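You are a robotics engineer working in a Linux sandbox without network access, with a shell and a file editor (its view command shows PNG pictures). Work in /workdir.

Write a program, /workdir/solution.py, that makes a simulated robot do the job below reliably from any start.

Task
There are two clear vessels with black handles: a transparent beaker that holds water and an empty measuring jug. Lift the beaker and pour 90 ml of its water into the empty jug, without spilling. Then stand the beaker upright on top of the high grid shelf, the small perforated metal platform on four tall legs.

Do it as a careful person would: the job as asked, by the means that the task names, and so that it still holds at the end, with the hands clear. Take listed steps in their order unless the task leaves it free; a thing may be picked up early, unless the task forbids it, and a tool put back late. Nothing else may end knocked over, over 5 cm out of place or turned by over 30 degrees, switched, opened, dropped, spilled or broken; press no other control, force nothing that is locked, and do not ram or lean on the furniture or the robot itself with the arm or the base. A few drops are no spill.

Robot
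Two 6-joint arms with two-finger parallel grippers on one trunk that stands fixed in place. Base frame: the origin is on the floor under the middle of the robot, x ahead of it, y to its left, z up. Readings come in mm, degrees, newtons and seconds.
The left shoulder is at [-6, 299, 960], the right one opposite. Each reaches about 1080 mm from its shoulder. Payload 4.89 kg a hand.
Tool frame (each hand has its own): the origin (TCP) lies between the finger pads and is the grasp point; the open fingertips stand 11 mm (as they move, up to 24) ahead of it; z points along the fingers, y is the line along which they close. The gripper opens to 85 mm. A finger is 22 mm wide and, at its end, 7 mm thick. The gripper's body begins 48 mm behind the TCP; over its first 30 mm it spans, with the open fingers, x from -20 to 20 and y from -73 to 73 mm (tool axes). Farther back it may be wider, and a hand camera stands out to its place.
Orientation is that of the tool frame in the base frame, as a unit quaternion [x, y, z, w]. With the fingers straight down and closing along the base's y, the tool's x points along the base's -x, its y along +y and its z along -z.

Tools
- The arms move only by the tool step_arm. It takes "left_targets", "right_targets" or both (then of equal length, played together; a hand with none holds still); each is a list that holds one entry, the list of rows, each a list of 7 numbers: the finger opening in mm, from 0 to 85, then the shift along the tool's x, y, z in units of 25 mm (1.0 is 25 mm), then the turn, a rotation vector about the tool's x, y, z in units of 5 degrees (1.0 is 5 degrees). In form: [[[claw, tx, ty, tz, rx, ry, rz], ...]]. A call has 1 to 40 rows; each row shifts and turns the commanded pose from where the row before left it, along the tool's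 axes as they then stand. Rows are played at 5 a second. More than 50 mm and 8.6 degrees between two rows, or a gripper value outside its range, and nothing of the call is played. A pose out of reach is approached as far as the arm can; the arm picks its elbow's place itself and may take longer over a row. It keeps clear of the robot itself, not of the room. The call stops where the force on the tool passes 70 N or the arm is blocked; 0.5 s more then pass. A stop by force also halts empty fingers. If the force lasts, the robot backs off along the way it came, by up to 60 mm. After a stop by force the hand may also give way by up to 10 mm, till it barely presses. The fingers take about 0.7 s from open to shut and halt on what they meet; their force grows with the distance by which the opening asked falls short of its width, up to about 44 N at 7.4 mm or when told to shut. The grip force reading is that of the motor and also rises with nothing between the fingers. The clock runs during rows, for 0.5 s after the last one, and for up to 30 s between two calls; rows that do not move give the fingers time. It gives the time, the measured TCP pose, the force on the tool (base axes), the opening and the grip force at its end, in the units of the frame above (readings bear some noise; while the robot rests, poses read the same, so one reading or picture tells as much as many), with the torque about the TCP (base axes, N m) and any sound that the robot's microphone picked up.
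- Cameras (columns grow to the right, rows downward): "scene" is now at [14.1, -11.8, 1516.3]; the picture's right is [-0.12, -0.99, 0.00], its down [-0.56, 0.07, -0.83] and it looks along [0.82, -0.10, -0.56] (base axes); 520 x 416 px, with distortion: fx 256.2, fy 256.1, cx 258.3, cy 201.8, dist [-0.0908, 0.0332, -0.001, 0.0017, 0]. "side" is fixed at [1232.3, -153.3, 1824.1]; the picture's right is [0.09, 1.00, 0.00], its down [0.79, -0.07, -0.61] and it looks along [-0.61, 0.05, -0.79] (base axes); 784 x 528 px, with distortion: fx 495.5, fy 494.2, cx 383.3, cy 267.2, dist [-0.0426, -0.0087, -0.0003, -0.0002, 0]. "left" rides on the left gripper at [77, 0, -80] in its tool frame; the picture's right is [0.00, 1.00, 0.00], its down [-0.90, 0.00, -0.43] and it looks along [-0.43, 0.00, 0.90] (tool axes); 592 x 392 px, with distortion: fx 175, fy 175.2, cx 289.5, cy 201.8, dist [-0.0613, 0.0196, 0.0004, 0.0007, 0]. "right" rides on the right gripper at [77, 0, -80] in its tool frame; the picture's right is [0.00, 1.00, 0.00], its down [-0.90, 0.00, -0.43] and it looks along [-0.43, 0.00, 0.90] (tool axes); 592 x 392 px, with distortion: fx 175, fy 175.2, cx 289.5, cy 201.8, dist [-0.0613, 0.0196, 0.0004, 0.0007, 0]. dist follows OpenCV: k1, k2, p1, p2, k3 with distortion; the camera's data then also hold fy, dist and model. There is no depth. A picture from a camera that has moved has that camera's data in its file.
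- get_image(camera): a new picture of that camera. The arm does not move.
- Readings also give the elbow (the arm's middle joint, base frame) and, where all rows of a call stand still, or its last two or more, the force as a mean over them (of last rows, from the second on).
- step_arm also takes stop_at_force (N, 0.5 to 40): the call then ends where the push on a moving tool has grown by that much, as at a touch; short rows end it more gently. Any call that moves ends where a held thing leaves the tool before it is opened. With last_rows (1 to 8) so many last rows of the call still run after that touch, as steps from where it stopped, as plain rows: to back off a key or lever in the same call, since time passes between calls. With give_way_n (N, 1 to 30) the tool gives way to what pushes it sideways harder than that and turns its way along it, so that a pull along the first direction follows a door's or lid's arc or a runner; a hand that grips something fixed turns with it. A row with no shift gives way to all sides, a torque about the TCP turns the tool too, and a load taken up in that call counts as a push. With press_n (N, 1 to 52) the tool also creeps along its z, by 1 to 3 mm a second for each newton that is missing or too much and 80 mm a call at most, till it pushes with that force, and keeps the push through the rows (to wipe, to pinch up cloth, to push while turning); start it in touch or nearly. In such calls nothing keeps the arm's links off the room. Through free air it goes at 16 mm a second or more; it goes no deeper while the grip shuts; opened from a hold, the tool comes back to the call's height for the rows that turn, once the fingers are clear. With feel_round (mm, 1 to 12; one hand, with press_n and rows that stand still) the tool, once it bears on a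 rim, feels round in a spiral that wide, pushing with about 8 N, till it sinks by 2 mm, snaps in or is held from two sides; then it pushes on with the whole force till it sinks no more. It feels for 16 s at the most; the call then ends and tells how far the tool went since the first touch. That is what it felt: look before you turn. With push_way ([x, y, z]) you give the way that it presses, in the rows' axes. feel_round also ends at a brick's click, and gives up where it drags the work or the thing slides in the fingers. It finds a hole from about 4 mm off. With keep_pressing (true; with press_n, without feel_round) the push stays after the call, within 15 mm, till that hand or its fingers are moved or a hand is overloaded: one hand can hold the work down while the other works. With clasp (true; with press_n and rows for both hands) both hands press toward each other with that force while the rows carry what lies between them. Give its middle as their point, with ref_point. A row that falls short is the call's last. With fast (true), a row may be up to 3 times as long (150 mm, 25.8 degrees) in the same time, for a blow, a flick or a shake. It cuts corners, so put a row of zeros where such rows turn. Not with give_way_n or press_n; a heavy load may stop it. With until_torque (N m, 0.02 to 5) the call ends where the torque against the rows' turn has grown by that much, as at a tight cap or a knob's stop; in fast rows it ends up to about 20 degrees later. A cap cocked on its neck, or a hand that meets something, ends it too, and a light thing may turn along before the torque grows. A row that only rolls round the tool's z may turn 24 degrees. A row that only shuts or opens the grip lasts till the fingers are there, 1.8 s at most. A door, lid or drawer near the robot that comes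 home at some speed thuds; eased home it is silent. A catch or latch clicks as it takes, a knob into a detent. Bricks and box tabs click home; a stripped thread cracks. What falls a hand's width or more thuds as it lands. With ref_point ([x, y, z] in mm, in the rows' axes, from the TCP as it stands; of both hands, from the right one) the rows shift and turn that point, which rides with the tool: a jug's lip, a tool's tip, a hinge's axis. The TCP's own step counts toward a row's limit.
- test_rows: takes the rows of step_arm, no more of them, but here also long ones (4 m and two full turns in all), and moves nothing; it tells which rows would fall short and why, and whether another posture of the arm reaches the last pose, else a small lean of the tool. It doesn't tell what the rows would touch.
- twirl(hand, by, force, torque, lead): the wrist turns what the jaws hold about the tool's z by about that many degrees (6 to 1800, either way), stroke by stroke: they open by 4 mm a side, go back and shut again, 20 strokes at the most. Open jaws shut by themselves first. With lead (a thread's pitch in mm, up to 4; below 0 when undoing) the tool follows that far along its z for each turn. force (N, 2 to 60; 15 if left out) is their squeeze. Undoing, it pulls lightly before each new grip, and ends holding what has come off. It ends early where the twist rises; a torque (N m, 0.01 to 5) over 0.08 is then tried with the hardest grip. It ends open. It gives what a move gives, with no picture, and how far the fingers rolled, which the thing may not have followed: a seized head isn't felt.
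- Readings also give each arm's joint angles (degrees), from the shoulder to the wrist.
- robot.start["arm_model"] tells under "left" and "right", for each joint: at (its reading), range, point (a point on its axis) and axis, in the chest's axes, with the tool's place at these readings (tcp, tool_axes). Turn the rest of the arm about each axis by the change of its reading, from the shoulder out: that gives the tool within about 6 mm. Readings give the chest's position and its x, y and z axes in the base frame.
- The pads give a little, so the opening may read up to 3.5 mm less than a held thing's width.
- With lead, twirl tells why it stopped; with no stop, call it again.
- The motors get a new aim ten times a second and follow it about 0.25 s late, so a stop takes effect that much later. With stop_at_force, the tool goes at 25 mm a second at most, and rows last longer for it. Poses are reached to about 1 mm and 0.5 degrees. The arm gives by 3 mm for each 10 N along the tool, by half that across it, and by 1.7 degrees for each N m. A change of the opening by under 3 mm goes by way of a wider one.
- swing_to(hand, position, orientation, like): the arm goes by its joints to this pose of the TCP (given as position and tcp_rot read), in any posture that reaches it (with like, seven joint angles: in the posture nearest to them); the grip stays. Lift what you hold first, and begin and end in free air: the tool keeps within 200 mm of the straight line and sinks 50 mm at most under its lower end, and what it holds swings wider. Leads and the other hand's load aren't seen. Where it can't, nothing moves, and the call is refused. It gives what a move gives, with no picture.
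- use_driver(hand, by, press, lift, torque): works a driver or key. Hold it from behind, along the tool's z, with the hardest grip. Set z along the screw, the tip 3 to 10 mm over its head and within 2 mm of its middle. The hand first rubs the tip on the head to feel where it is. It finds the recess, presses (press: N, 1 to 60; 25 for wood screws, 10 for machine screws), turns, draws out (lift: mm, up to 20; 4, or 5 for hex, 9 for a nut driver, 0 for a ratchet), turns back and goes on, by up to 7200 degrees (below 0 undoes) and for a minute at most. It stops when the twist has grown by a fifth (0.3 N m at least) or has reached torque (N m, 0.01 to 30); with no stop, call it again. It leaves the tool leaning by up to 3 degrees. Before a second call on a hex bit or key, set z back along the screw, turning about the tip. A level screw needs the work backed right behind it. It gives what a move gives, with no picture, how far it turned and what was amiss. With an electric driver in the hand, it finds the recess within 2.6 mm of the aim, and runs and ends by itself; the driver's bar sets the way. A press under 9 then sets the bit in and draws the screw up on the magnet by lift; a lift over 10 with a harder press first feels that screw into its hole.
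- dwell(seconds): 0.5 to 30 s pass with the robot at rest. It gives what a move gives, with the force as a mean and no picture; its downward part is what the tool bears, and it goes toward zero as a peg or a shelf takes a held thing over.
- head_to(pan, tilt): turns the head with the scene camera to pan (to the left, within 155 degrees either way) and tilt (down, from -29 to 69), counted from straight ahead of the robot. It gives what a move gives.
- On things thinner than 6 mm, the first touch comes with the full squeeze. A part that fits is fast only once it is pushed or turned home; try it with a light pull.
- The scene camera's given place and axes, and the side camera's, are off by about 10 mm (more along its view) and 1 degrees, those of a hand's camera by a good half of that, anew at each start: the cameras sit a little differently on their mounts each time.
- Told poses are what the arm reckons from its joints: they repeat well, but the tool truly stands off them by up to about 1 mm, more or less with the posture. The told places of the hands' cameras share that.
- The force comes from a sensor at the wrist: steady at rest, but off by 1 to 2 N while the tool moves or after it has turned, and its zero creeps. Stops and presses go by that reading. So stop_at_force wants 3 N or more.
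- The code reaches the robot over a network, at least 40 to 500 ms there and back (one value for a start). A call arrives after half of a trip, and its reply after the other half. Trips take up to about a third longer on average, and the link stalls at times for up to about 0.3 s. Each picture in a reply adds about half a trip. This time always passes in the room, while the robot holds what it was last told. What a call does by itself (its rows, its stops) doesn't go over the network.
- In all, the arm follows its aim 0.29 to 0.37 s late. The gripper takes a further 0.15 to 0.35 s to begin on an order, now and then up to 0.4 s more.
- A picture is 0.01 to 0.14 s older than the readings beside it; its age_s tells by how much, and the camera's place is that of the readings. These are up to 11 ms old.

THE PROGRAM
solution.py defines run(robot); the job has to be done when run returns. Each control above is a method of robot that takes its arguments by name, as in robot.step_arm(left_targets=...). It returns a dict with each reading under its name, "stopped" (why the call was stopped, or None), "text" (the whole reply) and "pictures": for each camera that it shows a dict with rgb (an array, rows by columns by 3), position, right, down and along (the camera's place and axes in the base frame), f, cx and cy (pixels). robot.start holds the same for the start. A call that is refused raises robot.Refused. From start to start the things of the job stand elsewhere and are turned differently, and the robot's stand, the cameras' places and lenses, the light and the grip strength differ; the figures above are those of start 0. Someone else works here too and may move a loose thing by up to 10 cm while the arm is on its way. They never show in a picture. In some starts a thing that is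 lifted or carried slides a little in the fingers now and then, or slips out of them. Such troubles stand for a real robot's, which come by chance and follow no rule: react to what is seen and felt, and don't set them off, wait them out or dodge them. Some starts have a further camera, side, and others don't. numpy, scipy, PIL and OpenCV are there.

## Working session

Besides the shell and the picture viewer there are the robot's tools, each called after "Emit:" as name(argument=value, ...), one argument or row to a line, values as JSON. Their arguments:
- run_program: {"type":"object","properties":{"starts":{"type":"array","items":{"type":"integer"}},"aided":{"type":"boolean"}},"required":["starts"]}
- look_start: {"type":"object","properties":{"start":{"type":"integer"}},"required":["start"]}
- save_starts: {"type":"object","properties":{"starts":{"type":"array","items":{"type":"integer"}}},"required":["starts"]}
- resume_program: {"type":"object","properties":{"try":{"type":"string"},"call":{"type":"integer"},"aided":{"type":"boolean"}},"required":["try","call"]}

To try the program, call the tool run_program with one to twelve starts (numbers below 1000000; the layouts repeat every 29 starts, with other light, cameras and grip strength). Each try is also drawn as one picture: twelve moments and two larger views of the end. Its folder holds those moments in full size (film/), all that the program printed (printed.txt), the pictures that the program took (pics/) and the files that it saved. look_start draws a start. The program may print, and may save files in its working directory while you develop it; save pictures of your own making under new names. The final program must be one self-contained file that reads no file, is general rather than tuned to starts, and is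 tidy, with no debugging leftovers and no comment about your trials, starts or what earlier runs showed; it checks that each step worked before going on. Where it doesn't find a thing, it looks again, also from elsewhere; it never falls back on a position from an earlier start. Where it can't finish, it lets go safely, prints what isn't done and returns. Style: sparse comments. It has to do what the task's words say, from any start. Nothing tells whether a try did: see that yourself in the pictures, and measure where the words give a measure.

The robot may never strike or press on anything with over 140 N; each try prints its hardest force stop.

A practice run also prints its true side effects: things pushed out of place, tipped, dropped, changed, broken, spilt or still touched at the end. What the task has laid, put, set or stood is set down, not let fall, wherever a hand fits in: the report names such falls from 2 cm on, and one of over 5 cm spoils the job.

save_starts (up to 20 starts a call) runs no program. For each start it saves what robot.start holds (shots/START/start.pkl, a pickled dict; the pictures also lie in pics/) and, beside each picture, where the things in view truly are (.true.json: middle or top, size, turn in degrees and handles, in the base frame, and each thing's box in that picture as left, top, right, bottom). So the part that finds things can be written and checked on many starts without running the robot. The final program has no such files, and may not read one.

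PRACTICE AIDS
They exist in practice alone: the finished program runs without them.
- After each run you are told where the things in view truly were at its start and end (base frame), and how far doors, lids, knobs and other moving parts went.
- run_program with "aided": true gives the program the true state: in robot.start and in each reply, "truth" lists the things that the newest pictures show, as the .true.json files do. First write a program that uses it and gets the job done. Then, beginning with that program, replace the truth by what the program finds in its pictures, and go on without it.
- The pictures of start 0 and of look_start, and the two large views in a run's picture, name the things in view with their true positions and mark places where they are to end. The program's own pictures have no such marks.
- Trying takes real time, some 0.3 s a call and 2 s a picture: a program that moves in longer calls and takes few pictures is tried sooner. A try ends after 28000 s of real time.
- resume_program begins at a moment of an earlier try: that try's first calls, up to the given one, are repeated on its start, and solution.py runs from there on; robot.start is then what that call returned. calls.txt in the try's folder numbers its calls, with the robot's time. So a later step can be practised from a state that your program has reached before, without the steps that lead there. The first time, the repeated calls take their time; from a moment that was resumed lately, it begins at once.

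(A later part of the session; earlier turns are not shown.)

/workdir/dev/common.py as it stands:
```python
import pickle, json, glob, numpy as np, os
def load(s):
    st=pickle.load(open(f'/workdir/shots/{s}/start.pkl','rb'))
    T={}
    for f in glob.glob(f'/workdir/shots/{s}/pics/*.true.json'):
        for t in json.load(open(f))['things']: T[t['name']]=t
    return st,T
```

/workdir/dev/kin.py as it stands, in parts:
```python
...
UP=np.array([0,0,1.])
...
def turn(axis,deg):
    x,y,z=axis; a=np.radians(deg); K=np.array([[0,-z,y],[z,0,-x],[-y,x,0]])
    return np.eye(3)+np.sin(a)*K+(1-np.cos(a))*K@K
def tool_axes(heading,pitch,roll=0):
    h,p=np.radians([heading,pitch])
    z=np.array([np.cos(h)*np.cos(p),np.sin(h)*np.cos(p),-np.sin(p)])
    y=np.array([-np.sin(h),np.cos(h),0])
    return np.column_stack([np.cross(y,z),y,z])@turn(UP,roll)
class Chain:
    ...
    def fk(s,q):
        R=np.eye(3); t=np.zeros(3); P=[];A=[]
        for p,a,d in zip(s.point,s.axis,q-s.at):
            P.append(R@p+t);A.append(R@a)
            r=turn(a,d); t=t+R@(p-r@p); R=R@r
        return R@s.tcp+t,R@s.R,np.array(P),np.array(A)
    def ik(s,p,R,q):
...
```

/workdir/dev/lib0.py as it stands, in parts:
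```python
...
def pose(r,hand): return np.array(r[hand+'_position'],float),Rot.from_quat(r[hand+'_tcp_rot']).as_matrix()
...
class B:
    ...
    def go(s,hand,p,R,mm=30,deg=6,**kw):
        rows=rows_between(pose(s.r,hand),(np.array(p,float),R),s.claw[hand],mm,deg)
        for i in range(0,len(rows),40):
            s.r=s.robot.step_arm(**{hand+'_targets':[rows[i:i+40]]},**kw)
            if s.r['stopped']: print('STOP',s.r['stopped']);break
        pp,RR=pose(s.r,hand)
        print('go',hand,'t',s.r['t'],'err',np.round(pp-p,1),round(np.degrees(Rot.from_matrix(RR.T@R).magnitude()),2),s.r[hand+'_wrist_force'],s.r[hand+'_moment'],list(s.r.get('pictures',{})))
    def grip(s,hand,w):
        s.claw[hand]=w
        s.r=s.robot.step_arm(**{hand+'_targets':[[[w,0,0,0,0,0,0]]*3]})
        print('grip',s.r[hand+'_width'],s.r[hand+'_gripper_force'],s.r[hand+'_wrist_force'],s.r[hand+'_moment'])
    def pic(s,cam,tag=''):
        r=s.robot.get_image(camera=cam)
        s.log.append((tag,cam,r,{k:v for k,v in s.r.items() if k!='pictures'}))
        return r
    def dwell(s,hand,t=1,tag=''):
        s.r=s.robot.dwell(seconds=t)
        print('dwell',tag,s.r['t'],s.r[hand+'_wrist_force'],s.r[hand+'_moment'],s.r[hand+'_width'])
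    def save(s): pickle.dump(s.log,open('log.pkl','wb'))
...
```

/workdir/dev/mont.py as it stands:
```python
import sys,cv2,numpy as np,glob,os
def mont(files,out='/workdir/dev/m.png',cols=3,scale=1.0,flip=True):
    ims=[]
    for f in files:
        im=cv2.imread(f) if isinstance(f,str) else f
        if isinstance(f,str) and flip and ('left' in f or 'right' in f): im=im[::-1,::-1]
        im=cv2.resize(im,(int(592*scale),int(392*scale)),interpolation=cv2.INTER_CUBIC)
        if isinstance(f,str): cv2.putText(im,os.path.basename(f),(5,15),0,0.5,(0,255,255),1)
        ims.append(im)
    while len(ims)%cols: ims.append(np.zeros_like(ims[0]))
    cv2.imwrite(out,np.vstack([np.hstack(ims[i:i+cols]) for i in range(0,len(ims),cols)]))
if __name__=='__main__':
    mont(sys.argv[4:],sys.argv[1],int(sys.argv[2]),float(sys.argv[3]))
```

```bash
cd /workdir; ls runs/004_start2/film; cat > dev/cam.py <<'E'
import cv2, numpy as np, pickle
from scipy.spatial.transform import Rotation as Rot
from scipy.optimize import least_squares
class View:
    def __init__(s,pic,mount=None):
        s.rgb=np.ascontiguousarray(pic['rgb'])
        s.told_eye=np.array(pic['position'],float)
        s.told_axes=Rot.from_matrix(np.column_stack([pic['right'],pic['down'],pic['along']])).as_matrix()
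        s.f=np.array([pic['f'],pic.get('fy',pic['f'])]); s.c=np.array([pic['cx'],pic['cy']])
        s.dist=np.array(pic.get('dist',np.zeros(5)),float)
        s.remount(np.zeros(6) if mount is None else mount)
    def remount(s,m):
        s.eye=s.told_eye+s.told_axes@m[:3]
        s.axes=s.told_axes@Rot.from_rotvec(np.radians(m[3:6])).as_matrix()
    def bend(s,x,y):
        k1,k2,p1,p2,k3=s.dist; r=np.minimum(x*x+y*y,5)
        g=1+r*(k1+r*(k2+r*k3))
        return x*g+2*p1*x*y+p2*(r+2*x*x),y*g+p1*(r+2*y*y)+2*p2*x*y
    def project(s,P):
        q=(np.asarray(P)-s.eye)@s.axes
        z=np.maximum(q[...,2],1e-3)
        return np.stack(s.bend(q[...,0]/z,q[...,1]/z),-1)*s.f+s.c
    def local_rays(s,uv):
        t=(np.asarray(uv,float)-s.c)/s.f; q=t.copy()
        for i in range(25): q+=0.7*(t-np.stack(s.bend(q[...,0],q[...,1]),-1))
        d=np.concatenate([q,np.ones(q.shape[:-1]+(1,))],-1)
        return d/np.linalg.norm(d,axis=-1,keepdims=True)
    def rays(s,uv): return s.local_rays(uv)@s.axes.T
def loadlog(run):
    out=[]
    for tag,cam,r,st in pickle.load(open(f'/workdir/runs/{run}/log.pkl','rb')):
        v=View(r['pictures'][cam]); v.tag=tag; v.cam=cam; v.truth={t['name']:t for t in r.get('truth',[])}; v.st=st; out.append(v)
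    return out
def features(v):
    if not hasattr(v,'uv'):
        g=cv2.cvtColor(v.rgb,cv2.COLOR_RGB2GRAY)
        k,d=cv2.SIFT_create(2500,contrastThreshold=0.02,enable_precise_upscale=True).detectAndCompute(g,None)
        v.uv=np.array([p.pt for p in k]); v.desc=np.sqrt(d/d.sum(1,keepdims=True))
def match(a,b):
    features(a);features(b)
    S=a.desc@b.desc.T
    j=S.argmax(1); i=np.arange(len(j)); best=S[i,j].copy(); mutual=S.argmax(0)[j]==i
    S[i,j]=0; second=S.max(1)
    ok=mutual&((1-best)<0.6*(1-second))
    return i[ok],j[ok]
E
cat > dev/ba.py <<'E'
from cam import *
import itertools
def pairs_of(V,maxang=65):
    out=[]
    for ia,ib in itertools.combinations(range(len(V)),2):
        a,b=V[ia],V[ib]
        if a.axes[:,2]@b.axes[:,2]<np.cos(np.radians(maxang)) or np.linalg.norm(a.eye-b.eye)<20: continue
        i,j=match(a,b)
        ua,ub=a.uv[i],b.uv[j]
        k=np.linalg.norm(ua-ub,axis=1)>3
        out.append((ia,ib,ua[k],ub[k]))
    return out
def epi(a,b,la,lb):
    da,db=la@a.axes.T,lb@b.axes.T; t=b.eye-a.eye; t/=np.linalg.norm(t)
    na,nb=np.cross(t,da),np.cross(t,db)
    return 175*(na*db).sum(1)/np.sqrt((na*na).sum(1)+(nb*nb).sum(1)+1e-9)
def calib(V,PP,free=False,intr=False):
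    L=[(ia,ib,V[ia].local_rays(ua),V[ib].local_rays(ub)) for ia,ib,ua,ub in PP]
    c0=V[0].c.copy();f0=V[0].f.copy()
    def res(x):
        nonlocal L
        for i,v in enumerate(V): v.remount(x[:6]+(x[9+6*i:15+6*i] if free else 0))
        if intr:
            for v in V: v.c=c0+x[6:8]; v.f=f0+x[8]
            L=[(ia,ib,V[ia].local_rays(ua),V[ib].local_rays(ub)) for ia,ib,ua,ub in PP]
        return np.concatenate([epi(V[ia],V[ib],la,lb) for ia,ib,la,lb in L])
    x=np.zeros(9+(6*len(V) if free else 0))
    sig=np.r_[10,10,10,1,1,1,5,5,5,np.tile([.1,.1,.1,.01,.01,.01],len(V) if free else 0)]
    for s in (4,2,1,.5,.3,.3,.3):
        r=res(x); w=1/(1+(r/s)**2)
        J=np.array([(res(x+1e-3*e)-r)/1e-3 for e in np.eye(len(x))]).T
        A=J*w[:,None]/0.25
        H=A.T@A+np.diag(1/sig**2)
        x=x-np.linalg.solve(H,A.T@(r*w/0.25)+x/sig**2)
    r=res(x)
    print('n',len(r),'inl',(abs(r)<1).sum(),'med',np.median(abs(r[abs(r)<1])).round(3),'x',x[:9].round(2),'sd',np.sqrt(np.diag(np.linalg.inv(H)))[:6].round(3))
    if free: print('per view sd',x[9:].reshape(-1,6).std(0).round(3))
    return x
if __name__=='__main__':
  for run,n in (('004_start28',25),('004_start2',19)):
    V=loadlog(run)[:n]; PP=pairs_of(V)
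    calib(V,PP)
    for sub in ([0,1,2],[0,1,2,4],[0,1,2,6,7],[0,4,6,7,12],[11,12,13,14,17]):
        W=[V[i] for i in sub]; print(sub,end=' ');calib(W,pairs_of(W))
    x=calib(V,PP,True)
    pickle.dump(V,open(f'/workdir/dev/{run}.pkl','wb'))
    calib(V,PP,False,True)
E
cd dev; time python3 ba.py; cd ../runs/004_start2/film; python3 /workdir/dev/mont.py /workdir/dev/m.png 2 1.0 $(ls *.png *.jpg 2>/dev/null| tail -6 | head -4)
```

```text
00_0s.png
01_7s.png
02_23s.png
03_29s.png
04_34s.png
05_41s.png
06_61s.png
07_67s.png
08_73s.png
09_80s.png
10_92s.png
11_96s.png
n 6576 inl 2482 med 0.207 x [-6.36 -0.93 11.63  0.15  0.21  0.09  0.    0.    0.  ] sd [0.119 0.19  0.235 0.019 0.017 0.015]
[0, 1, 2] n 119 inl 63 med 0.18 x [-4.73  0.14 11.74  0.05  0.12 -0.    0.    0.    0.  ] sd [2.071 5.392 2.552 0.097 0.387 0.5  ]
[0, 1, 2, 4] n 182 inl 79 med 0.195 x [ -8.27 -12.03   9.09  -0.08   0.83  -1.     0.     0.     0.  ] sd [0.72  1.635 1.518 0.085 0.133 0.169]
[0, 1, 2, 6, 7] n 469 inl 287 med 0.197 x [-5.13 -0.23 11.14  0.11  0.17 -0.12  0.    0.    0.  ] sd [0.338 0.63  0.769 0.058 0.051 0.055]
[0, 4, 6, 7, 12] n 390 inl 244 med 0.202 x [-6.07 -0.28 11.96  0.16  0.08  0.2   0.    0.    0.  ] sd [0.472 0.854 0.688 0.083 0.076 0.08 ]
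[11, 12, 13, 14, 17] n 362 inl 178 med 0.173 x [-6.87 -1.29 13.76  0.12  0.28 -0.    0.    0.    0.  ] sd [0.842 1.346 3.355 0.072 0.255 0.143]
n 6576 inl 2485 med 0.202 x [-6.34 -0.83 11.59  0.15  0.2   0.09  0.    0.    0.  ] sd [0.132 0.211 0.267 0.021 0.019 0.016]
per view sd [0.029 0.031 0.021 0.002 0.003 0.002]
n 6576 inl 2484 med 0.201 x [-6.35 -0.87 10.99  0.3   0.1   0.12 -0.35 -0.58  0.22] sd [0.132 0.19  0.246 0.035 0.026 0.015]
n 3345 inl 1124 med 0.192 x [  4.3   -2.15 -10.21   0.3    0.18  -0.52   0.     0.     0.  ] sd [0.135 0.217 0.3   0.025 0.021 0.023]
[0, 1, 2] n 85 inl 39 med 0.334 x [-2.98e+00 -1.50e+00 -1.89e+01 -1.00e-02  8.40e-01  9.00e-02  0.00e+00
  0.00e+00  0.00e+00] sd [2.874 7.188 2.859 0.175 0.478 0.6  ]
[0, 1, 2, 4] n 158 inl 61 med 0.281 x [ -0.91  -7.03 -10.71  -0.66   0.36   0.4    0.     0.     0.  ] sd [0.882 0.995 2.269 0.132 0.161 0.181]
[0, 1, 2, 6, 7] n 289 inl 150 med 0.171 x [ 4.66 -3.03 -9.93  0.23  0.09 -0.45  0.    0.    0.  ] sd [0.716 0.913 1.147 0.089 0.094 0.114]
[0, 4, 6, 7, 12] n 273 inl 137 med 0.169 x [ 5.23 -2.78 -9.47  0.25  0.07 -0.54  0.    0.    0.  ] sd [0.622 1.101 0.845 0.113 0.094 0.103]
[11, 12, 13, 14, 17] n 227 inl 91 med 0.135 x [  3.01  -4.26 -15.21   0.31   0.46  -0.69   0.     0.     0.  ] sd [1.092 1.957 4.411 0.085 0.302 0.162]
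n 3345 inl 1122 med 0.187 x [  4.31  -2.12 -10.2    0.31   0.18  -0.52   0.     0.     0.  ] sd [0.146 0.235 0.34  0.026 0.022 0.026]
per view sd [0.019 0.019 0.021 0.001 0.001 0.001]
n 3345 inl 1120 med 0.198 x [  4.1   -2.5  -10.49   0.33   0.06  -0.49  -0.5   -0.21   0.33] sd [0.141 0.219 0.316 0.046 0.037 0.024]
real	0m54.737s
user	1m1.143s
sys	0m0.536s
```

View /workdir/dev/m.png

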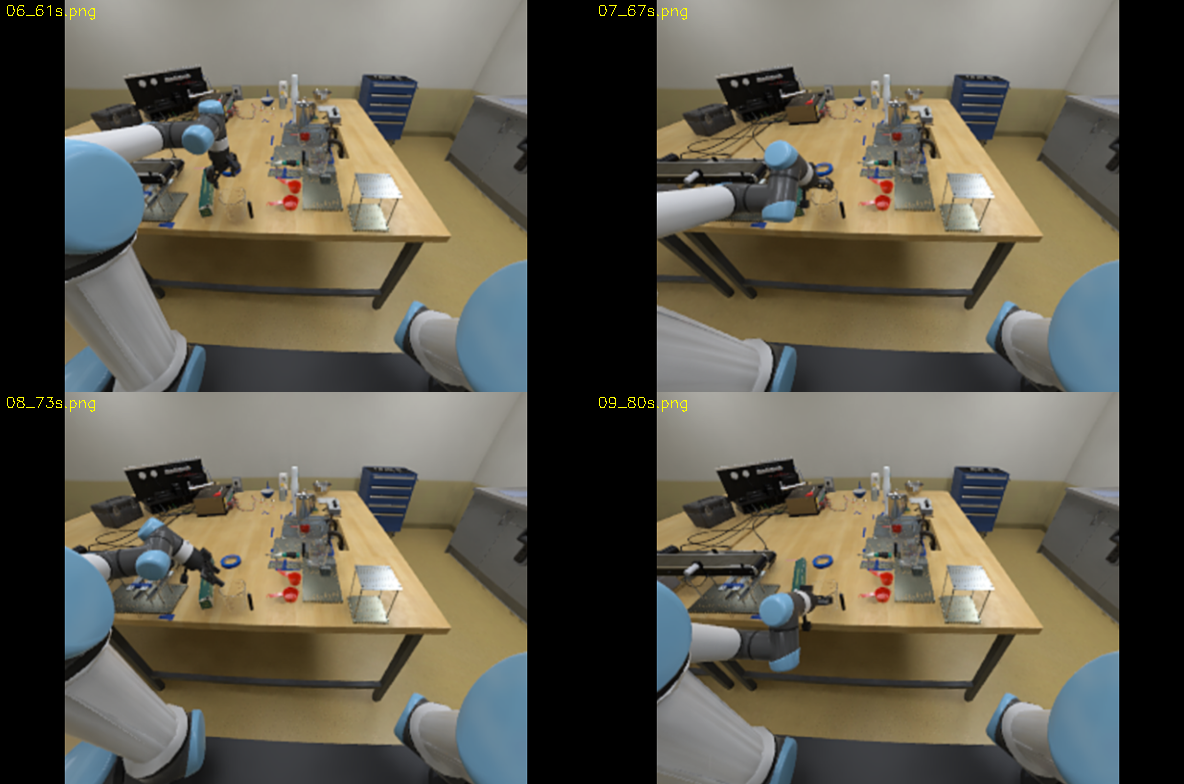

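```bash
cd /workdir/dev; cat > ortho.py <<'E'
from cam import *
def vframe(t,off=13):
    y=np.radians(t['yaw']); R=Rot.from_euler('z',y).as_matrix()
    return np.array(t['centre'])+R@[off,0,-55],R
def sample(v,P,interp=cv2.INTER_CUBIC):
    uv=v.project(P).astype(np.float32)
    return cv2.remap(v.rgb,uv[...,0],uv[...,1],interp)
def grid(im,xs,ys,step=10):
    im=im.copy()
    for x in np.arange(-200,200,step):
        if xs.min()<=x<=xs.max():
            i=int(np.argmin(abs(xs-x)))
            for y in np.arange(-200,200,step):
                if ys.min()<=y<=ys.max():
                    j=int(np.argmin(abs(ys-y))); cv2.circle(im,(i,j),2 if (x%50==0 and y%50==0) else 1,(0,0,255),-1)
    return im
if __name__=='__main__':
    V=pickle.load(open('004_start28.pkl','rb'))
    o,R=vframe(V[0].truth['cloudy measuring jug'])
    xs=np.arange(-105,85,.22); zs=np.arange(125,-10,-.22); ys=np.arange(67.5,-67.5,-.22)
    ims=[]
    for i in (22,17):
        X,Z=np.meshgrid(xs,zs); ims.append(grid(sample(V[i],o+np.stack([X,0*X,Z],-1)@R.T),xs,zs))
    for i in (8,9,10,13):
        X,Y=np.meshgrid(xs,ys); ims.append(grid(sample(V[i],o+np.stack([X,Y,0*X+108],-1)@R.T),xs,ys))
    cv2.imwrite('m.png',np.vstack([np.hstack(ims[i:i+2]) for i in (0,2,4)])[...,::-1])
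E
python3 ortho.py
```

```text
(no output)
```

View /workdir/dev/m.png

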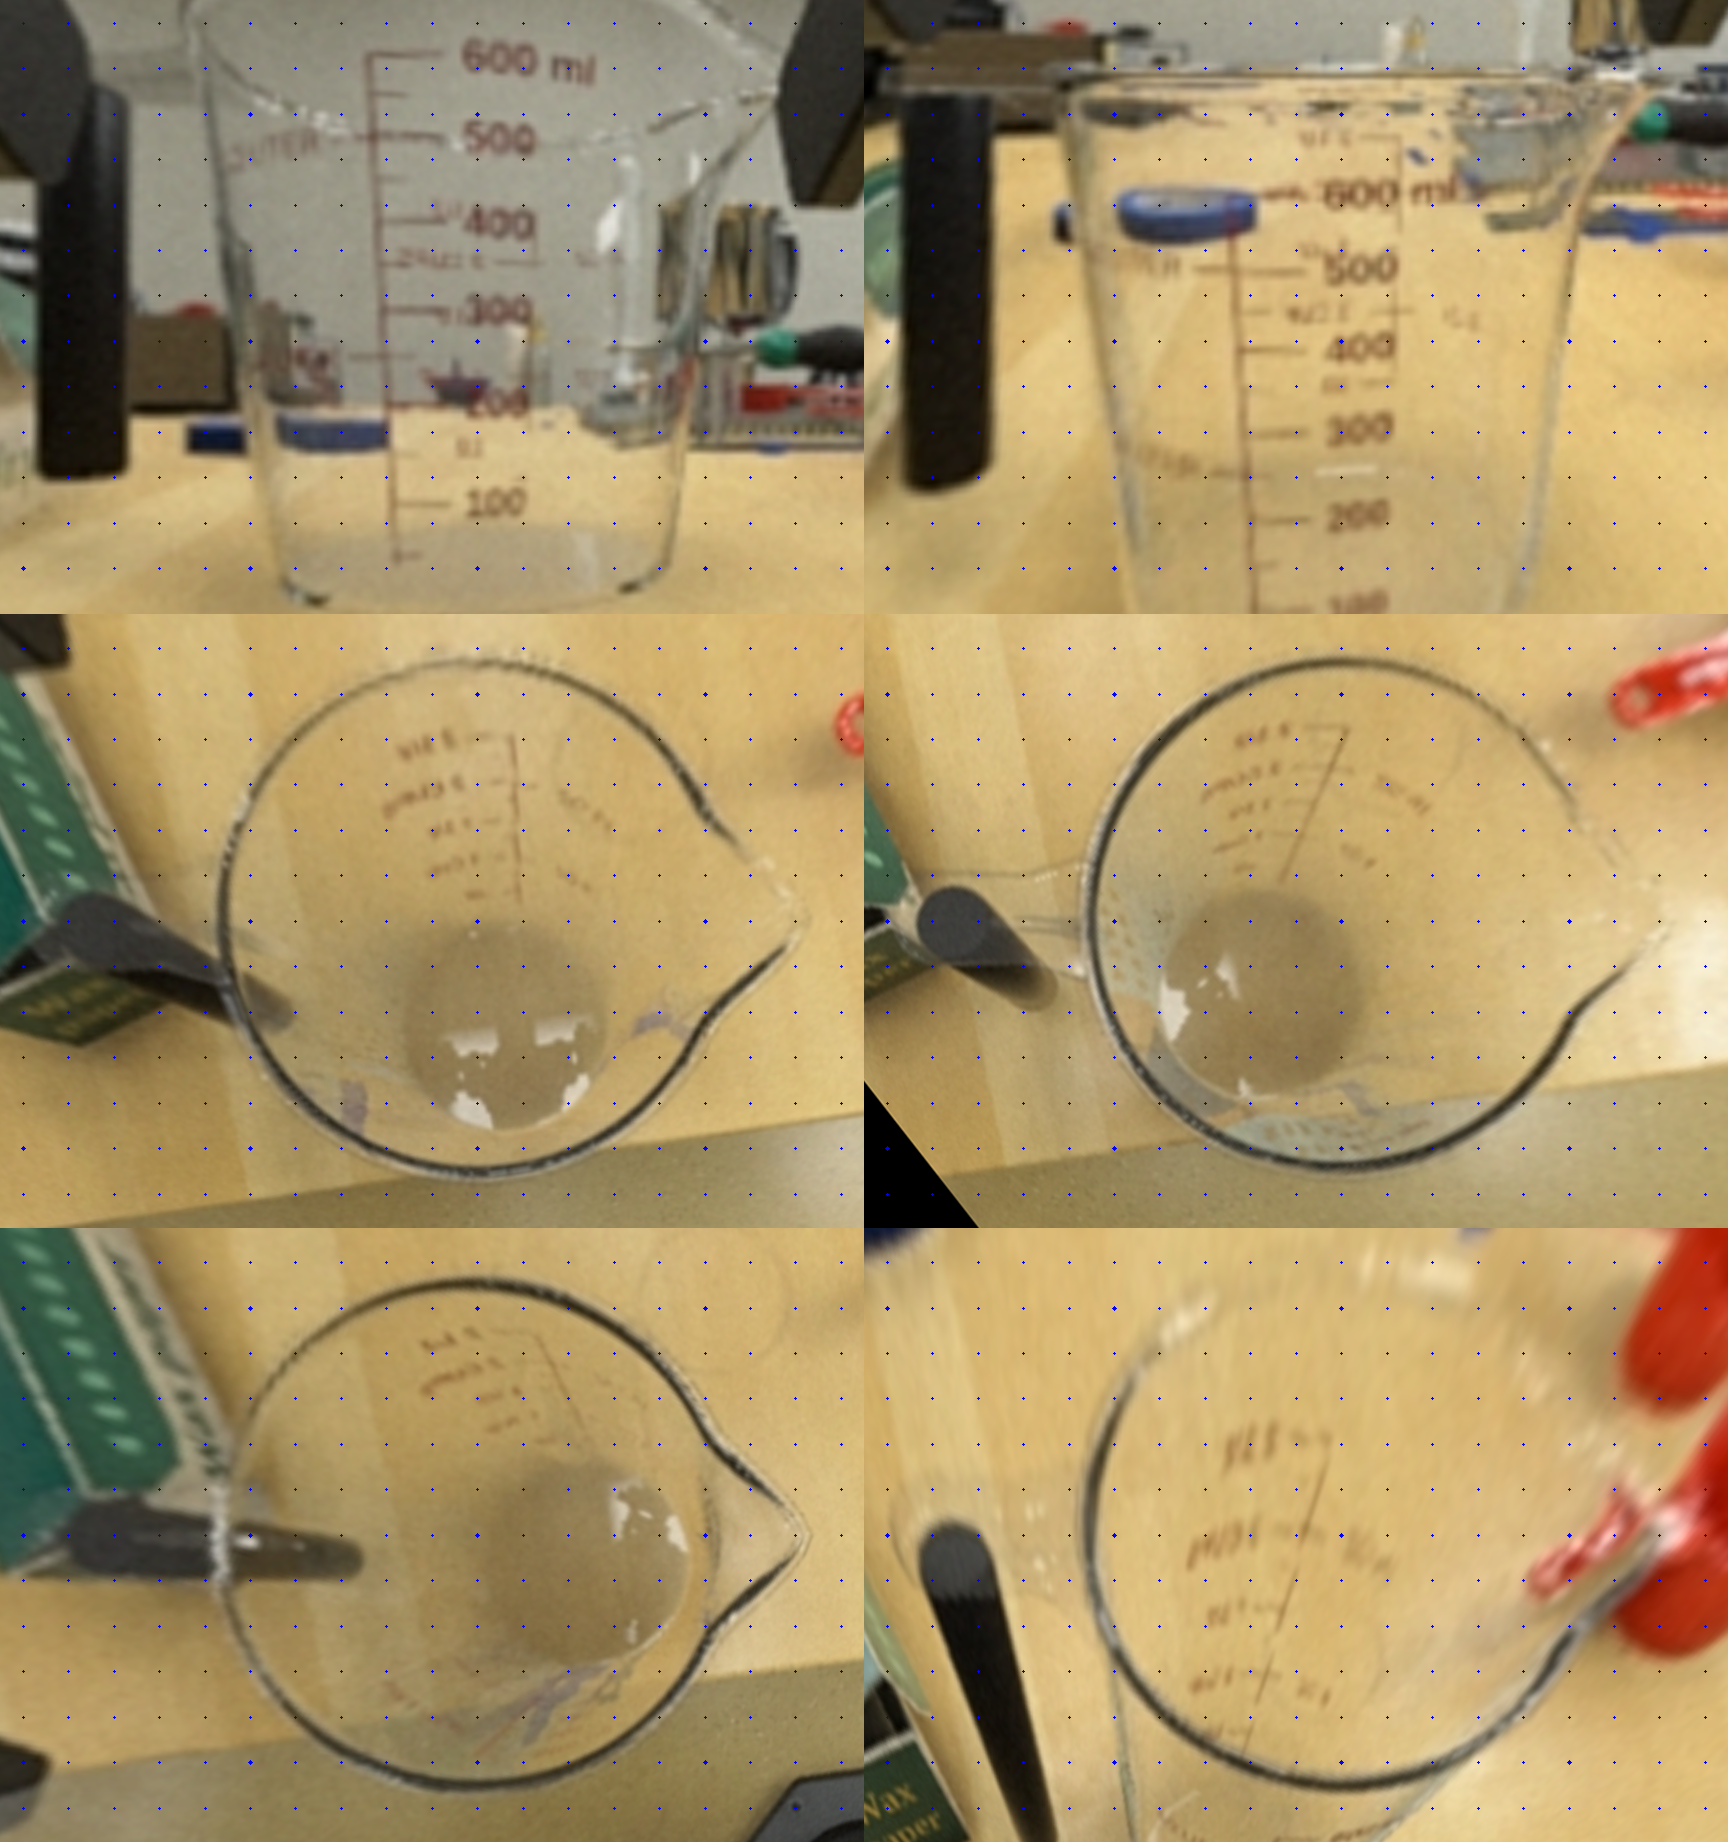

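```bash
cd /workdir/dev; cat > clear.py <<'E'
from kin import *
from common import *
def finger_pts(w):
    dz=np.sqrt(57.5**2-(w/2-5.5)**2)-44
    out=[(w/2+7,11+dz,11),(w/2+9,-8+dz,11),(w/2+13,-27+dz,11),(w/2+27,-35+dz,13.5),(w/2+31,-40+dz,13.5),(62+(w-18)*.1,-62,13.5)]
    P=[]
    for a,b in zip(out,out[1:]):
        for u in np.linspace(0,1,6):
            y,z,x=np.array(a)*(1-u)+u*np.array(b)
            for s in np.linspace(-1,1,5): P+= [(x*s,y,z),(x*s,-y,z)]
    return np.array(P)
def clr(phi,p,hg,short,w):
    R=tool_axes(90-phi,p); best=1e9
    for s in np.arange(short,short+60,3):
        Q=finger_pts(w)@R.T+np.array([-85.5,0,hg])-s*R[:,2]
        r=np.hypot(Q[:,0],Q[:,1]); h=Q[:,2]
        d=np.where(h<108,r-(41.5+h*13/108),1e9); d=np.minimum(d,np.hypot(r-54.5,h-108)-2)
        best=min(best,d.min())
    return best
for hg,short,w in ((71,27,44),(65,0,34),(65,6,34),(55,6,34),(65,6,40)):
    print(hg,short,w)
    for p in (25,30,35,38,45): print('  ',p,[round(clr(phi,p,hg,short,w),1).item() for phi in (5,10,15,20,25,30,35,40,50)])
st,T=load(0); c=Chain(st,'left')
np.set_printoptions(precision=0,suppress=True,linewidth=200)
for p in (32,35,38,41):
  for phi in (20,25,30,35):
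    R=tool_axes(-23-phi,p); q=c.ik(np.array([971,-113,956.])-6*R[:,2],R,c.at)
    print(p,phi,q,None if q is None else c.fk(q)[2][3])
E
python3 clear.py
cat > unwrap.py <<'E'
from ortho import *
from scipy.optimize import minimize
V=pickle.load(open('004_start28.pkl','rb'))
o,R=vframe(V[0].truth['cloudy measuring jug'],12)
def ink(rgb):
    g=np.log(rgb[...,1].astype(np.float32)+10)
    return cv2.morphologyEx(g,cv2.MORPH_BLACKHAT,np.ones((5,5),np.uint8))
idx=[11,12,13,16,17,18,20,21,22,23,24]
for i in idx: V[i].ink=cv2.GaussianBlur(np.minimum(ink(V[i].rgb),.6),(0,0),.6)
def surf(x,a0=-125,a1=-60,st=.4):
    A,H=np.meshgrid(np.radians(np.arange(a0,a1,st)),np.arange(100,5,-st))
    r=x[2]+x[3]*H/100
    return o+np.stack([r*np.cos(A)+x[0],r*np.sin(A)+x[1],H],-1)@R.T
def cost(x):
    P=surf(np.r_[0,0,x]); S=[]
    for i in idx:
        uv=V[i].project(P).astype(np.float32); s=cv2.remap(V[i].ink,uv[...,0],uv[...,1],cv2.INTER_CUBIC); s=s-s.mean(); S.append(s/s.std())
    return -np.mean(S,0).var()
r=minimize(cost,[41.5,12],method='Nelder-Mead',options=dict(xatol=.02,fatol=1e-5)); print(r.x,r.fun)
P=surf(np.r_[0,0,r.x],-160,-40,.1)
M=np.median([sample(V[i],P) for i in idx[3:]],0).astype(np.uint8)
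cv2.imwrite('m.png',grid(M,np.arange(-160,-40,.1),np.arange(100,5,-.1),5)[...,::-1])
E
python3 unwrap.py
```

```text
71 27 44
   25 [4.4, 5.6, 6.4, 7.5, 8.9, 10.5, 12.3, 14.3, 18.8]
   30 [1.1, 5.4, 6.0, 7.0, 8.3, 9.8, 11.5, 13.5, 17.8]
   35 [0.5, 4.6, 5.7, 6.5, 7.7, 9.1, 10.7, 12.6, 16.9]
   38 [0.0, 4.1, 5.5, 6.3, 7.3, 8.7, 10.3, 12.1, 16.3]
   45 [-0.4, 3.1, 5.1, 5.7, 6.6, 7.8, 9.3, 11.0, 15.1]
65 0 34
   25 [-6.4, -2.4, 1.5, 5.2, 5.1, 3.5, 2.2, 1.4, 1.0]
   30 [-7.8, -4.0, -0.1, 3.5, 5.4, 3.8, 2.5, 1.7, 1.3]
   35 [-9.2, -5.7, -1.9, 1.9, 5.5, 4.2, 2.9, 2.1, 1.8]
   38 [-10.1, -6.7, -3.0, 0.8, 4.4, 4.4, 3.2, 2.4, 2.2]
   45 [-12.8, -8.9, -5.6, -2.0, 1.8, 5.1, 4.0, 3.3, 3.3]
65 6 34
   25 [-3.3, 1.1, 5.1, 7.4, 6.1, 5.2, 4.6, 4.4, 5.1]
   30 [-5.1, -0.8, 3.3, 7.2, 6.3, 5.3, 4.7, 4.5, 5.2]
   35 [-6.9, -2.8, 1.3, 5.2, 6.5, 5.6, 4.9, 4.7, 5.4]
   38 [-7.9, -4.1, 0.0, 4.0, 6.7, 5.7, 5.1, 4.9, 5.6]
   45 [-10.7, -6.9, -3.1, 0.9, 4.7, 6.2, 5.6, 5.5, 6.2]
55 6 34
   25 [-2.1, 2.3, 6.3, 8.6, 7.3, 6.4, 5.8, 5.6, 6.3]
   30 [-3.9, 0.4, 4.5, 8.4, 7.5, 6.5, 5.9, 5.7, 6.4]
   35 [-5.7, -1.6, 2.5, 6.4, 7.7, 6.8, 6.2, 5.9, 6.6]
   38 [-6.7, -2.9, 1.2, 5.2, 7.9, 6.9, 6.3, 6.1, 6.8]
   45 [-9.5, -5.7, -1.9, 2.1, 5.9, 7.4, 6.8, 6.7, 7.4]
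65 6 40
   25 [-5.1, -0.7, 3.5, 4.5, 3.4, 2.7, 2.4, 2.5, 4.0]
   30 [-7.0, -2.5, 1.6, 4.7, 3.6, 2.8, 2.5, 2.6, 4.0]
   35 [-8.9, -4.6, -0.3, 3.8, 3.8, 3.0, 2.7, 2.8, 4.2]
   38 [-10.1, -5.9, -1.6, 2.5, 3.9, 3.2, 2.8, 2.9, 4.4]
   45 [-12.6, -8.9, -4.8, -0.6, 3.3, 3.6, 3.3, 3.5, 4.9]
32 20 [ 18.  71.  32. 159.  69. -14.] [ 803.  169. 1005.]
32 25 [ 17.  72.  30. 156.  64. -18.] [ 811.  182. 1007.]
32 30 [ 16.  74.  27. 152.  59. -22.] [ 820.  194. 1009.]
32 35 [ 15.  75.  23. 148.  55. -26.] [ 830.  205. 1011.]
35 20 [ 18.  71.  30. 154.  70. -15.] [ 804.  165. 1019.]
35 25 [ 17.  72.  28. 151.  65. -19.] [ 812.  178. 1021.]
35 30 [ 16.  74.  25. 147.  61. -23.] [ 821.  190. 1023.]
35 35 [ 15.  76.  20. 142.  56. -28.] [ 831.  200. 1026.]
38 20 [ 19.  72.  28. 148.  71. -16.] [ 807.  161. 1033.]
38 25 [ 18.  72.  25. 146.  67. -20.] [ 814.  174. 1035.]
38 30 [ 17.  74.  22. 142.  62. -24.] [ 823.  185. 1037.]
38 35 [ 16.  76.  17. 137.  58. -29.] [ 832.  195. 1040.]
41 20 [ 19.  72.  24. 143.  72. -16.] [ 810.  157. 1046.]
41 25 [ 18.  73.  22. 140.  68. -21.] [ 817.  169. 1048.]
41 30 [ 17.  75.  18. 136.  64. -25.] [ 825.  179. 1051.]
41 35 [ 16.  78.  11. 130.  60. -30.] [ 834.  189. 1054.]
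[42.29020923 12.89326559] -0.48217448592185974
```

View /workdir/dev/m.png

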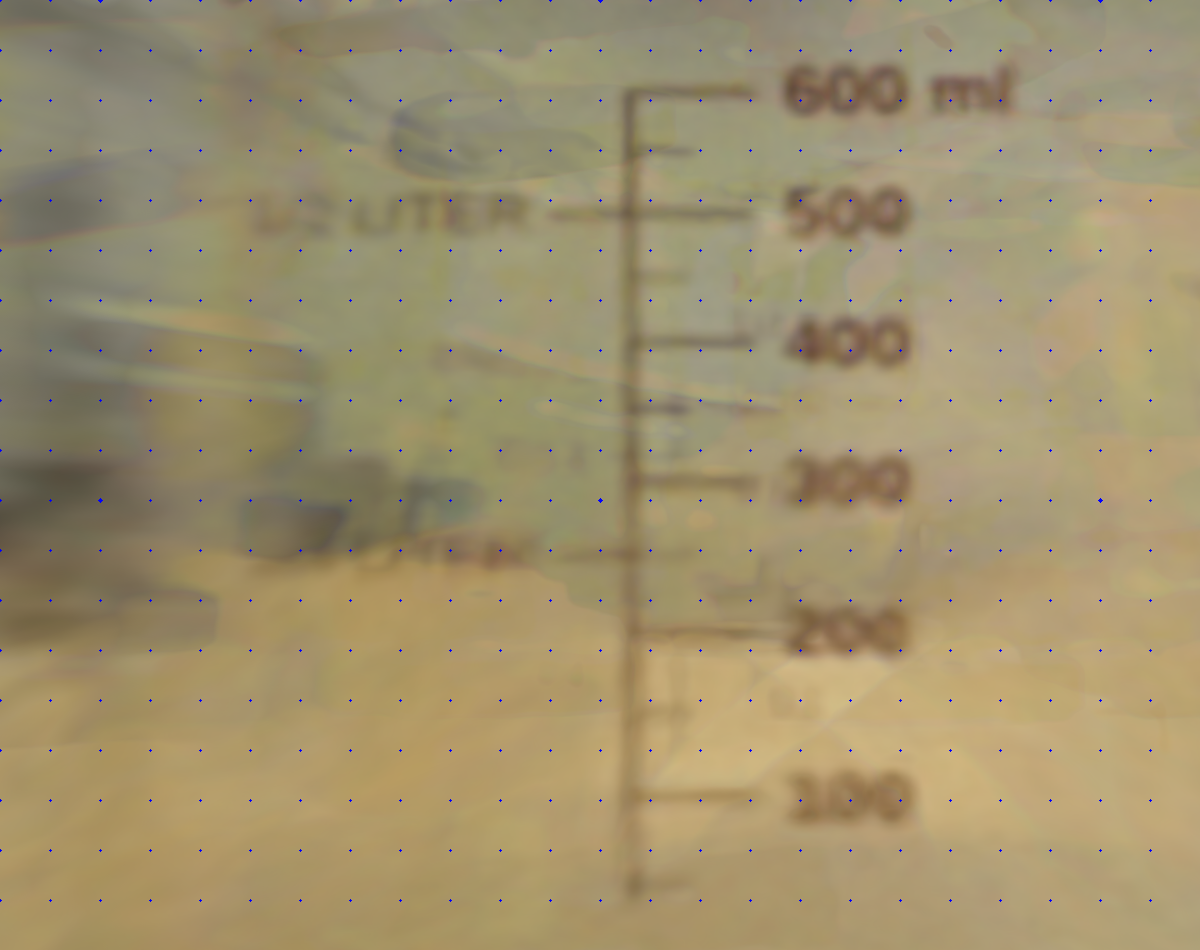

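```bash
cd /workdir/dev; python3 -c "
from kin import *
from common import *
np.set_printoptions(precision=1,suppress=True,linewidth=200)
st,T=load(0); c=Chain(st,'right')
print(c.fk(np.array([13.8,36,86.5,177,101.1,7.6])))
R=tool_axes(0,35.6); p=np.array([735,-150,1000])-R@[77,0,-80]+[2,.9,8]
q=c.ik(p,R,c.at); print(q,c.fk(q)[2])
from scipy.optimize import least_squares
h=np.array([11.6,20.4,28.8,36.8,44.6,51.9,59.1,65.8,72.4,78.7,84.9,90.9]);V=np.arange(1,13)*50
f=lambda x:np.pi/3/x[1]*((x[0]+x[1]*h)**3-(x[0]+x[1]*x[2])**3)/1000-V
r=least_squares(f,[40,.12,2]);print(r.x.tolist(),r.fun)
"; cd ..; python3 dev/mont.py dev/m.png 2 1.4 runs/003_start0/pics/040_side.png runs/003_start0/pics/060_side.png
```

```text
(array([ 847.1, -136.7, 1036.8]), array([[-0.6, -0. ,  0.8],
       [-0. ,  1. ,  0. ],
       [-0.8, -0. , -0.6]]), array([[  60. , -420. ,  960.1],
       [  27.1, -285.9,  960.1],
       [ 300.9, -353.6, 1303.9],
       [ 622.1, -274.7, 1093.3],
       [ 591.8, -151.4, 1093.3],
       [ 730.3, -137.2, 1117.8]]), array([[ 0. ,  0. ,  1. ],
       [-0.2,  1. ,  0. ],
       [-0.2,  1. ,  0. ],
       [ 0.2, -1. , -0. ],
       [-0.6, -0.1, -0.8],
       [ 0.8,  0. , -0.6]]))
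[ 12.8  36.1  87.8 177.7 100.4   7.5] [[  60.  -420.   960.1]
 [  29.5 -285.4  960.1]
 [ 303.  -357.8 1303.3]
 [ 620.1 -285.9 1084.3]
 [ 592.1 -162.  1084.3]
 [ 731.1 -149.1 1106.8]]
[40.279145813464396, 0.12888767304446605, 2.1478143930573133] [ 0.3 -0.1 -0.3 -0.5  0.3 -0.1  0.8 -0.1  0.1 -0.4 -0.1  0.1]
```

View /workdir/dev/m.png

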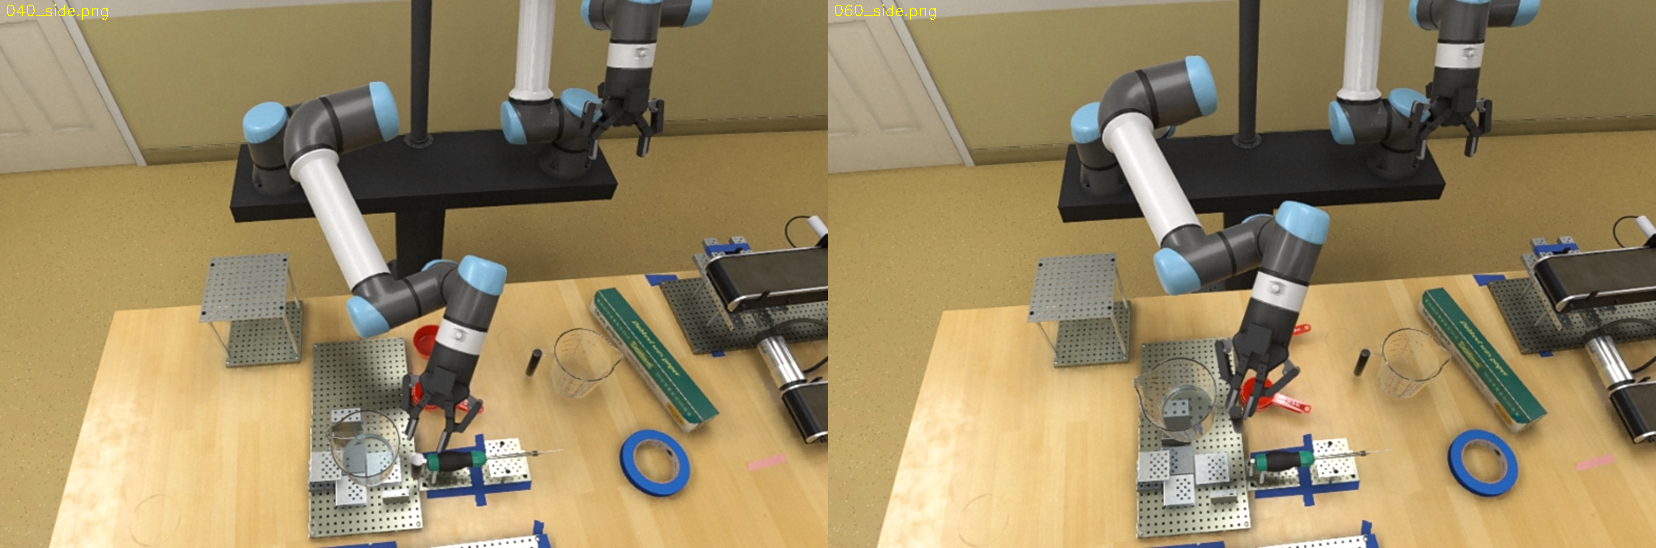

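```bash
cd /workdir; cat >> dev/lib0.py <<'E'
def cam_pose(eye,heading,campitch,roll=0):
    R=tool_axes(heading,campitch+25.6,roll)
    return np.array(eye,float)-R@[77,0,-80],R
def interp(a,b,n):
    (p0,R0),(p1,R1)=a,b
    rv=Rot.from_matrix(R0.T@R1).as_rotvec()
    u=np.arange(1,n+1)/n; u=u*u*(3-2*u)
    return [(p0+w*(p1-p0),R0@Rot.from_rotvec(w*rv).as_matrix()) for w in u]
def count(a,b,mm,deg):
    return max(2,int(np.ceil(1.5*max(np.linalg.norm(a[0]-b[0])/mm,np.degrees(Rot.from_matrix(a[1].T@b[1]).magnitude())/deg))))
def play(b,paths,**kw):
    rows={}
    for hand,path in paths.items():
        p,R=pose(b.r,hand); rr=[]
        for pn,Rn in path:
            rr.append([b.claw[hand],*map(float,R.T@(pn-p)/25),*map(float,np.degrees(Rot.from_matrix(R.T@Rn).as_rotvec())/5)]); p,R=pn,Rn
        rows[hand]=rr
    for i in range(0,len(rr),40):
        b.r=b.robot.step_arm(**{h+'_targets':[x[i:i+40]] for h,x in rows.items()},**kw)
        if b.r['stopped']: print('STOP',b.r['stopped']);break
    for hand,path in paths.items():
        pp,RR=pose(b.r,hand);p,R=path[-1]
        print('play',hand,'t',b.r['t'],'err',np.round(pp-p,1),round(np.degrees(Rot.from_matrix(RR.T@R).magnitude()),2),b.r[hand+'_wrist_force'],b.r[hand+'_moment'],b.r[hand+'_joint angles'],[l for l in b.r['text'].split('\n') if 'sound' in l or 'hear' in l])
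def both(b,goals,mm=40,deg=8):
    n=max(count(pose(b.r,h),g,mm,deg) for h,g in goals.items())
    play(b,{h:interp(pose(b.r,h),g,n) for h,g in goals.items()})
SURVEY=[((480,200,1260),0,55,0),((540,170,1180),0,45,35),((690,190,1270),-10,70,0),((740,300,1200),-50,50,0),((600,380,1200),-25,45,-35),((500,340,1150),-20,35,10)]
def survey(b):
    for i,(e,h,p,r) in enumerate(SURVEY):
        both(b,{'left':cam_pose(e,h,p,r),'right':cam_pose((e[0],-e[1],e[2]+40),-h,p,-r)})
        b.pic('left',f's{i}'); r=b.pic('right',f's{i}')
    return r
def vf(tr,name):
    t=[t for t in tr if name in t['name']][0]
    R=turn(UP,t['yaw'])
    return np.array(t['centre'])+R@[12,0,-55],R,t
E
cat > dev/e3.py <<'E'
def run(robot):
    b=B(robot)
    r=survey(b)
    o,R,t=vf(r['truth'],'beaker'); J=vf(robot.start['truth'],'jug')[0]
    G=tool_axes(90-27,43); g=np.array([-85.5,0,64])-6*G[:,2]
    def hand(o,R): return o+R@g,R@G
    P,T=hand(o,R)
    both(b,{'right':([400,-450,1300],tool_axes(0,80))})
    for i,(h,d,z,p) in enumerate([(-25,170,250,40),(-50,200,230,35)]):
        both(b,{'left':cam_pose(o+turn(UP,h)@[-d,30,z],h,p)}); b.pic('left',f'b{i}')
    b.claw['left']=34
    both(b,{'left':(P-100*T[:,2],T)}); b.pic('left','pre100')
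    both(b,{'left':(P-50*T[:,2],T)},15); r=b.pic('left','pre50'); print(vf(r['truth'],'beaker')[2])
    b.go('left',P,T,5,stop_at_force=6); r=b.pic('left','at'); print(vf(r['truth'],'beaker')[2]); b.pic('side')
    b.dwell('left',3)
    b.grip('left',0); r=b.pic('left','held'); print(vf(r['truth'],'beaker')[2])
    both(b,{'left':(P+[0,0,15],T)},4); r=b.pic('left','lift'); print(vf(r['truth'],'beaker')[2])
    b.dwell('left',3)
    both(b,{'left':(P+[-10,0,130],T)},12); r=b.pic('left','lift2'); print(vf(r['truth'],'beaker')[2])
    J=vf(b.pic('scene')['truth'],'jug')[0]
    def pour(a,yaw=-110):
        Rb=turn(UP,yaw)@turn([0,1,0],a)
        low=-(Rb@[42-72,0,-110])[2]
        tip=J+[0,0,110+max(22,low+15)]+turn(UP,yaw)@[-5,0,0]
        return hand(tip-Rb@[72,0,110],Rb)
    def watch(h,d,z,p): return cam_pose(J+turn(UP,h)@[-d,0,z],h,p)
    both(b,{'left':pour(0)},20,3); b.pic('left','over')
    both(b,{'right':watch(55,270,260,30)}); r=b.pic('right','w0'); J=vf(r['truth'],'jug')[0]
    both(b,{'right':watch(55,230,130,15)}); r=b.pic('right','w1'); J=vf(r['truth'],'jug')[0]
    both(b,{'left':pour(0),'right':watch(55,230,130,15)},20,3)
    a0=0
    for a in (25,45,52,56,58,60,62,64,66,68,0,66,70,72,0,70,74,76,0,74,78,80,0):
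        n=max(3,int(abs(a-a0)/2.5)); u=np.arange(1,n+1)/n; u=u*u*(3-2*u)
        play(b,{'left':[pour(a0+(a-a0)*w) for w in u]}); a0=a
        if a>55: b.pic('right',f'q{a}')
        b.dwell('left',4,a)
        b.pic('left',f't{a}'); r=b.pic('right',f't{a}'); print(vf(r['truth'],'beaker')[2],vf(r['truth'],'jug')[0])
        J=vf(r['truth'],'jug')[0]
    b.save()
    print('\n'*300)
E
cat dev/kin.py dev/lib0.py dev/e3.py > solution.py
```

```text
(no output)
```

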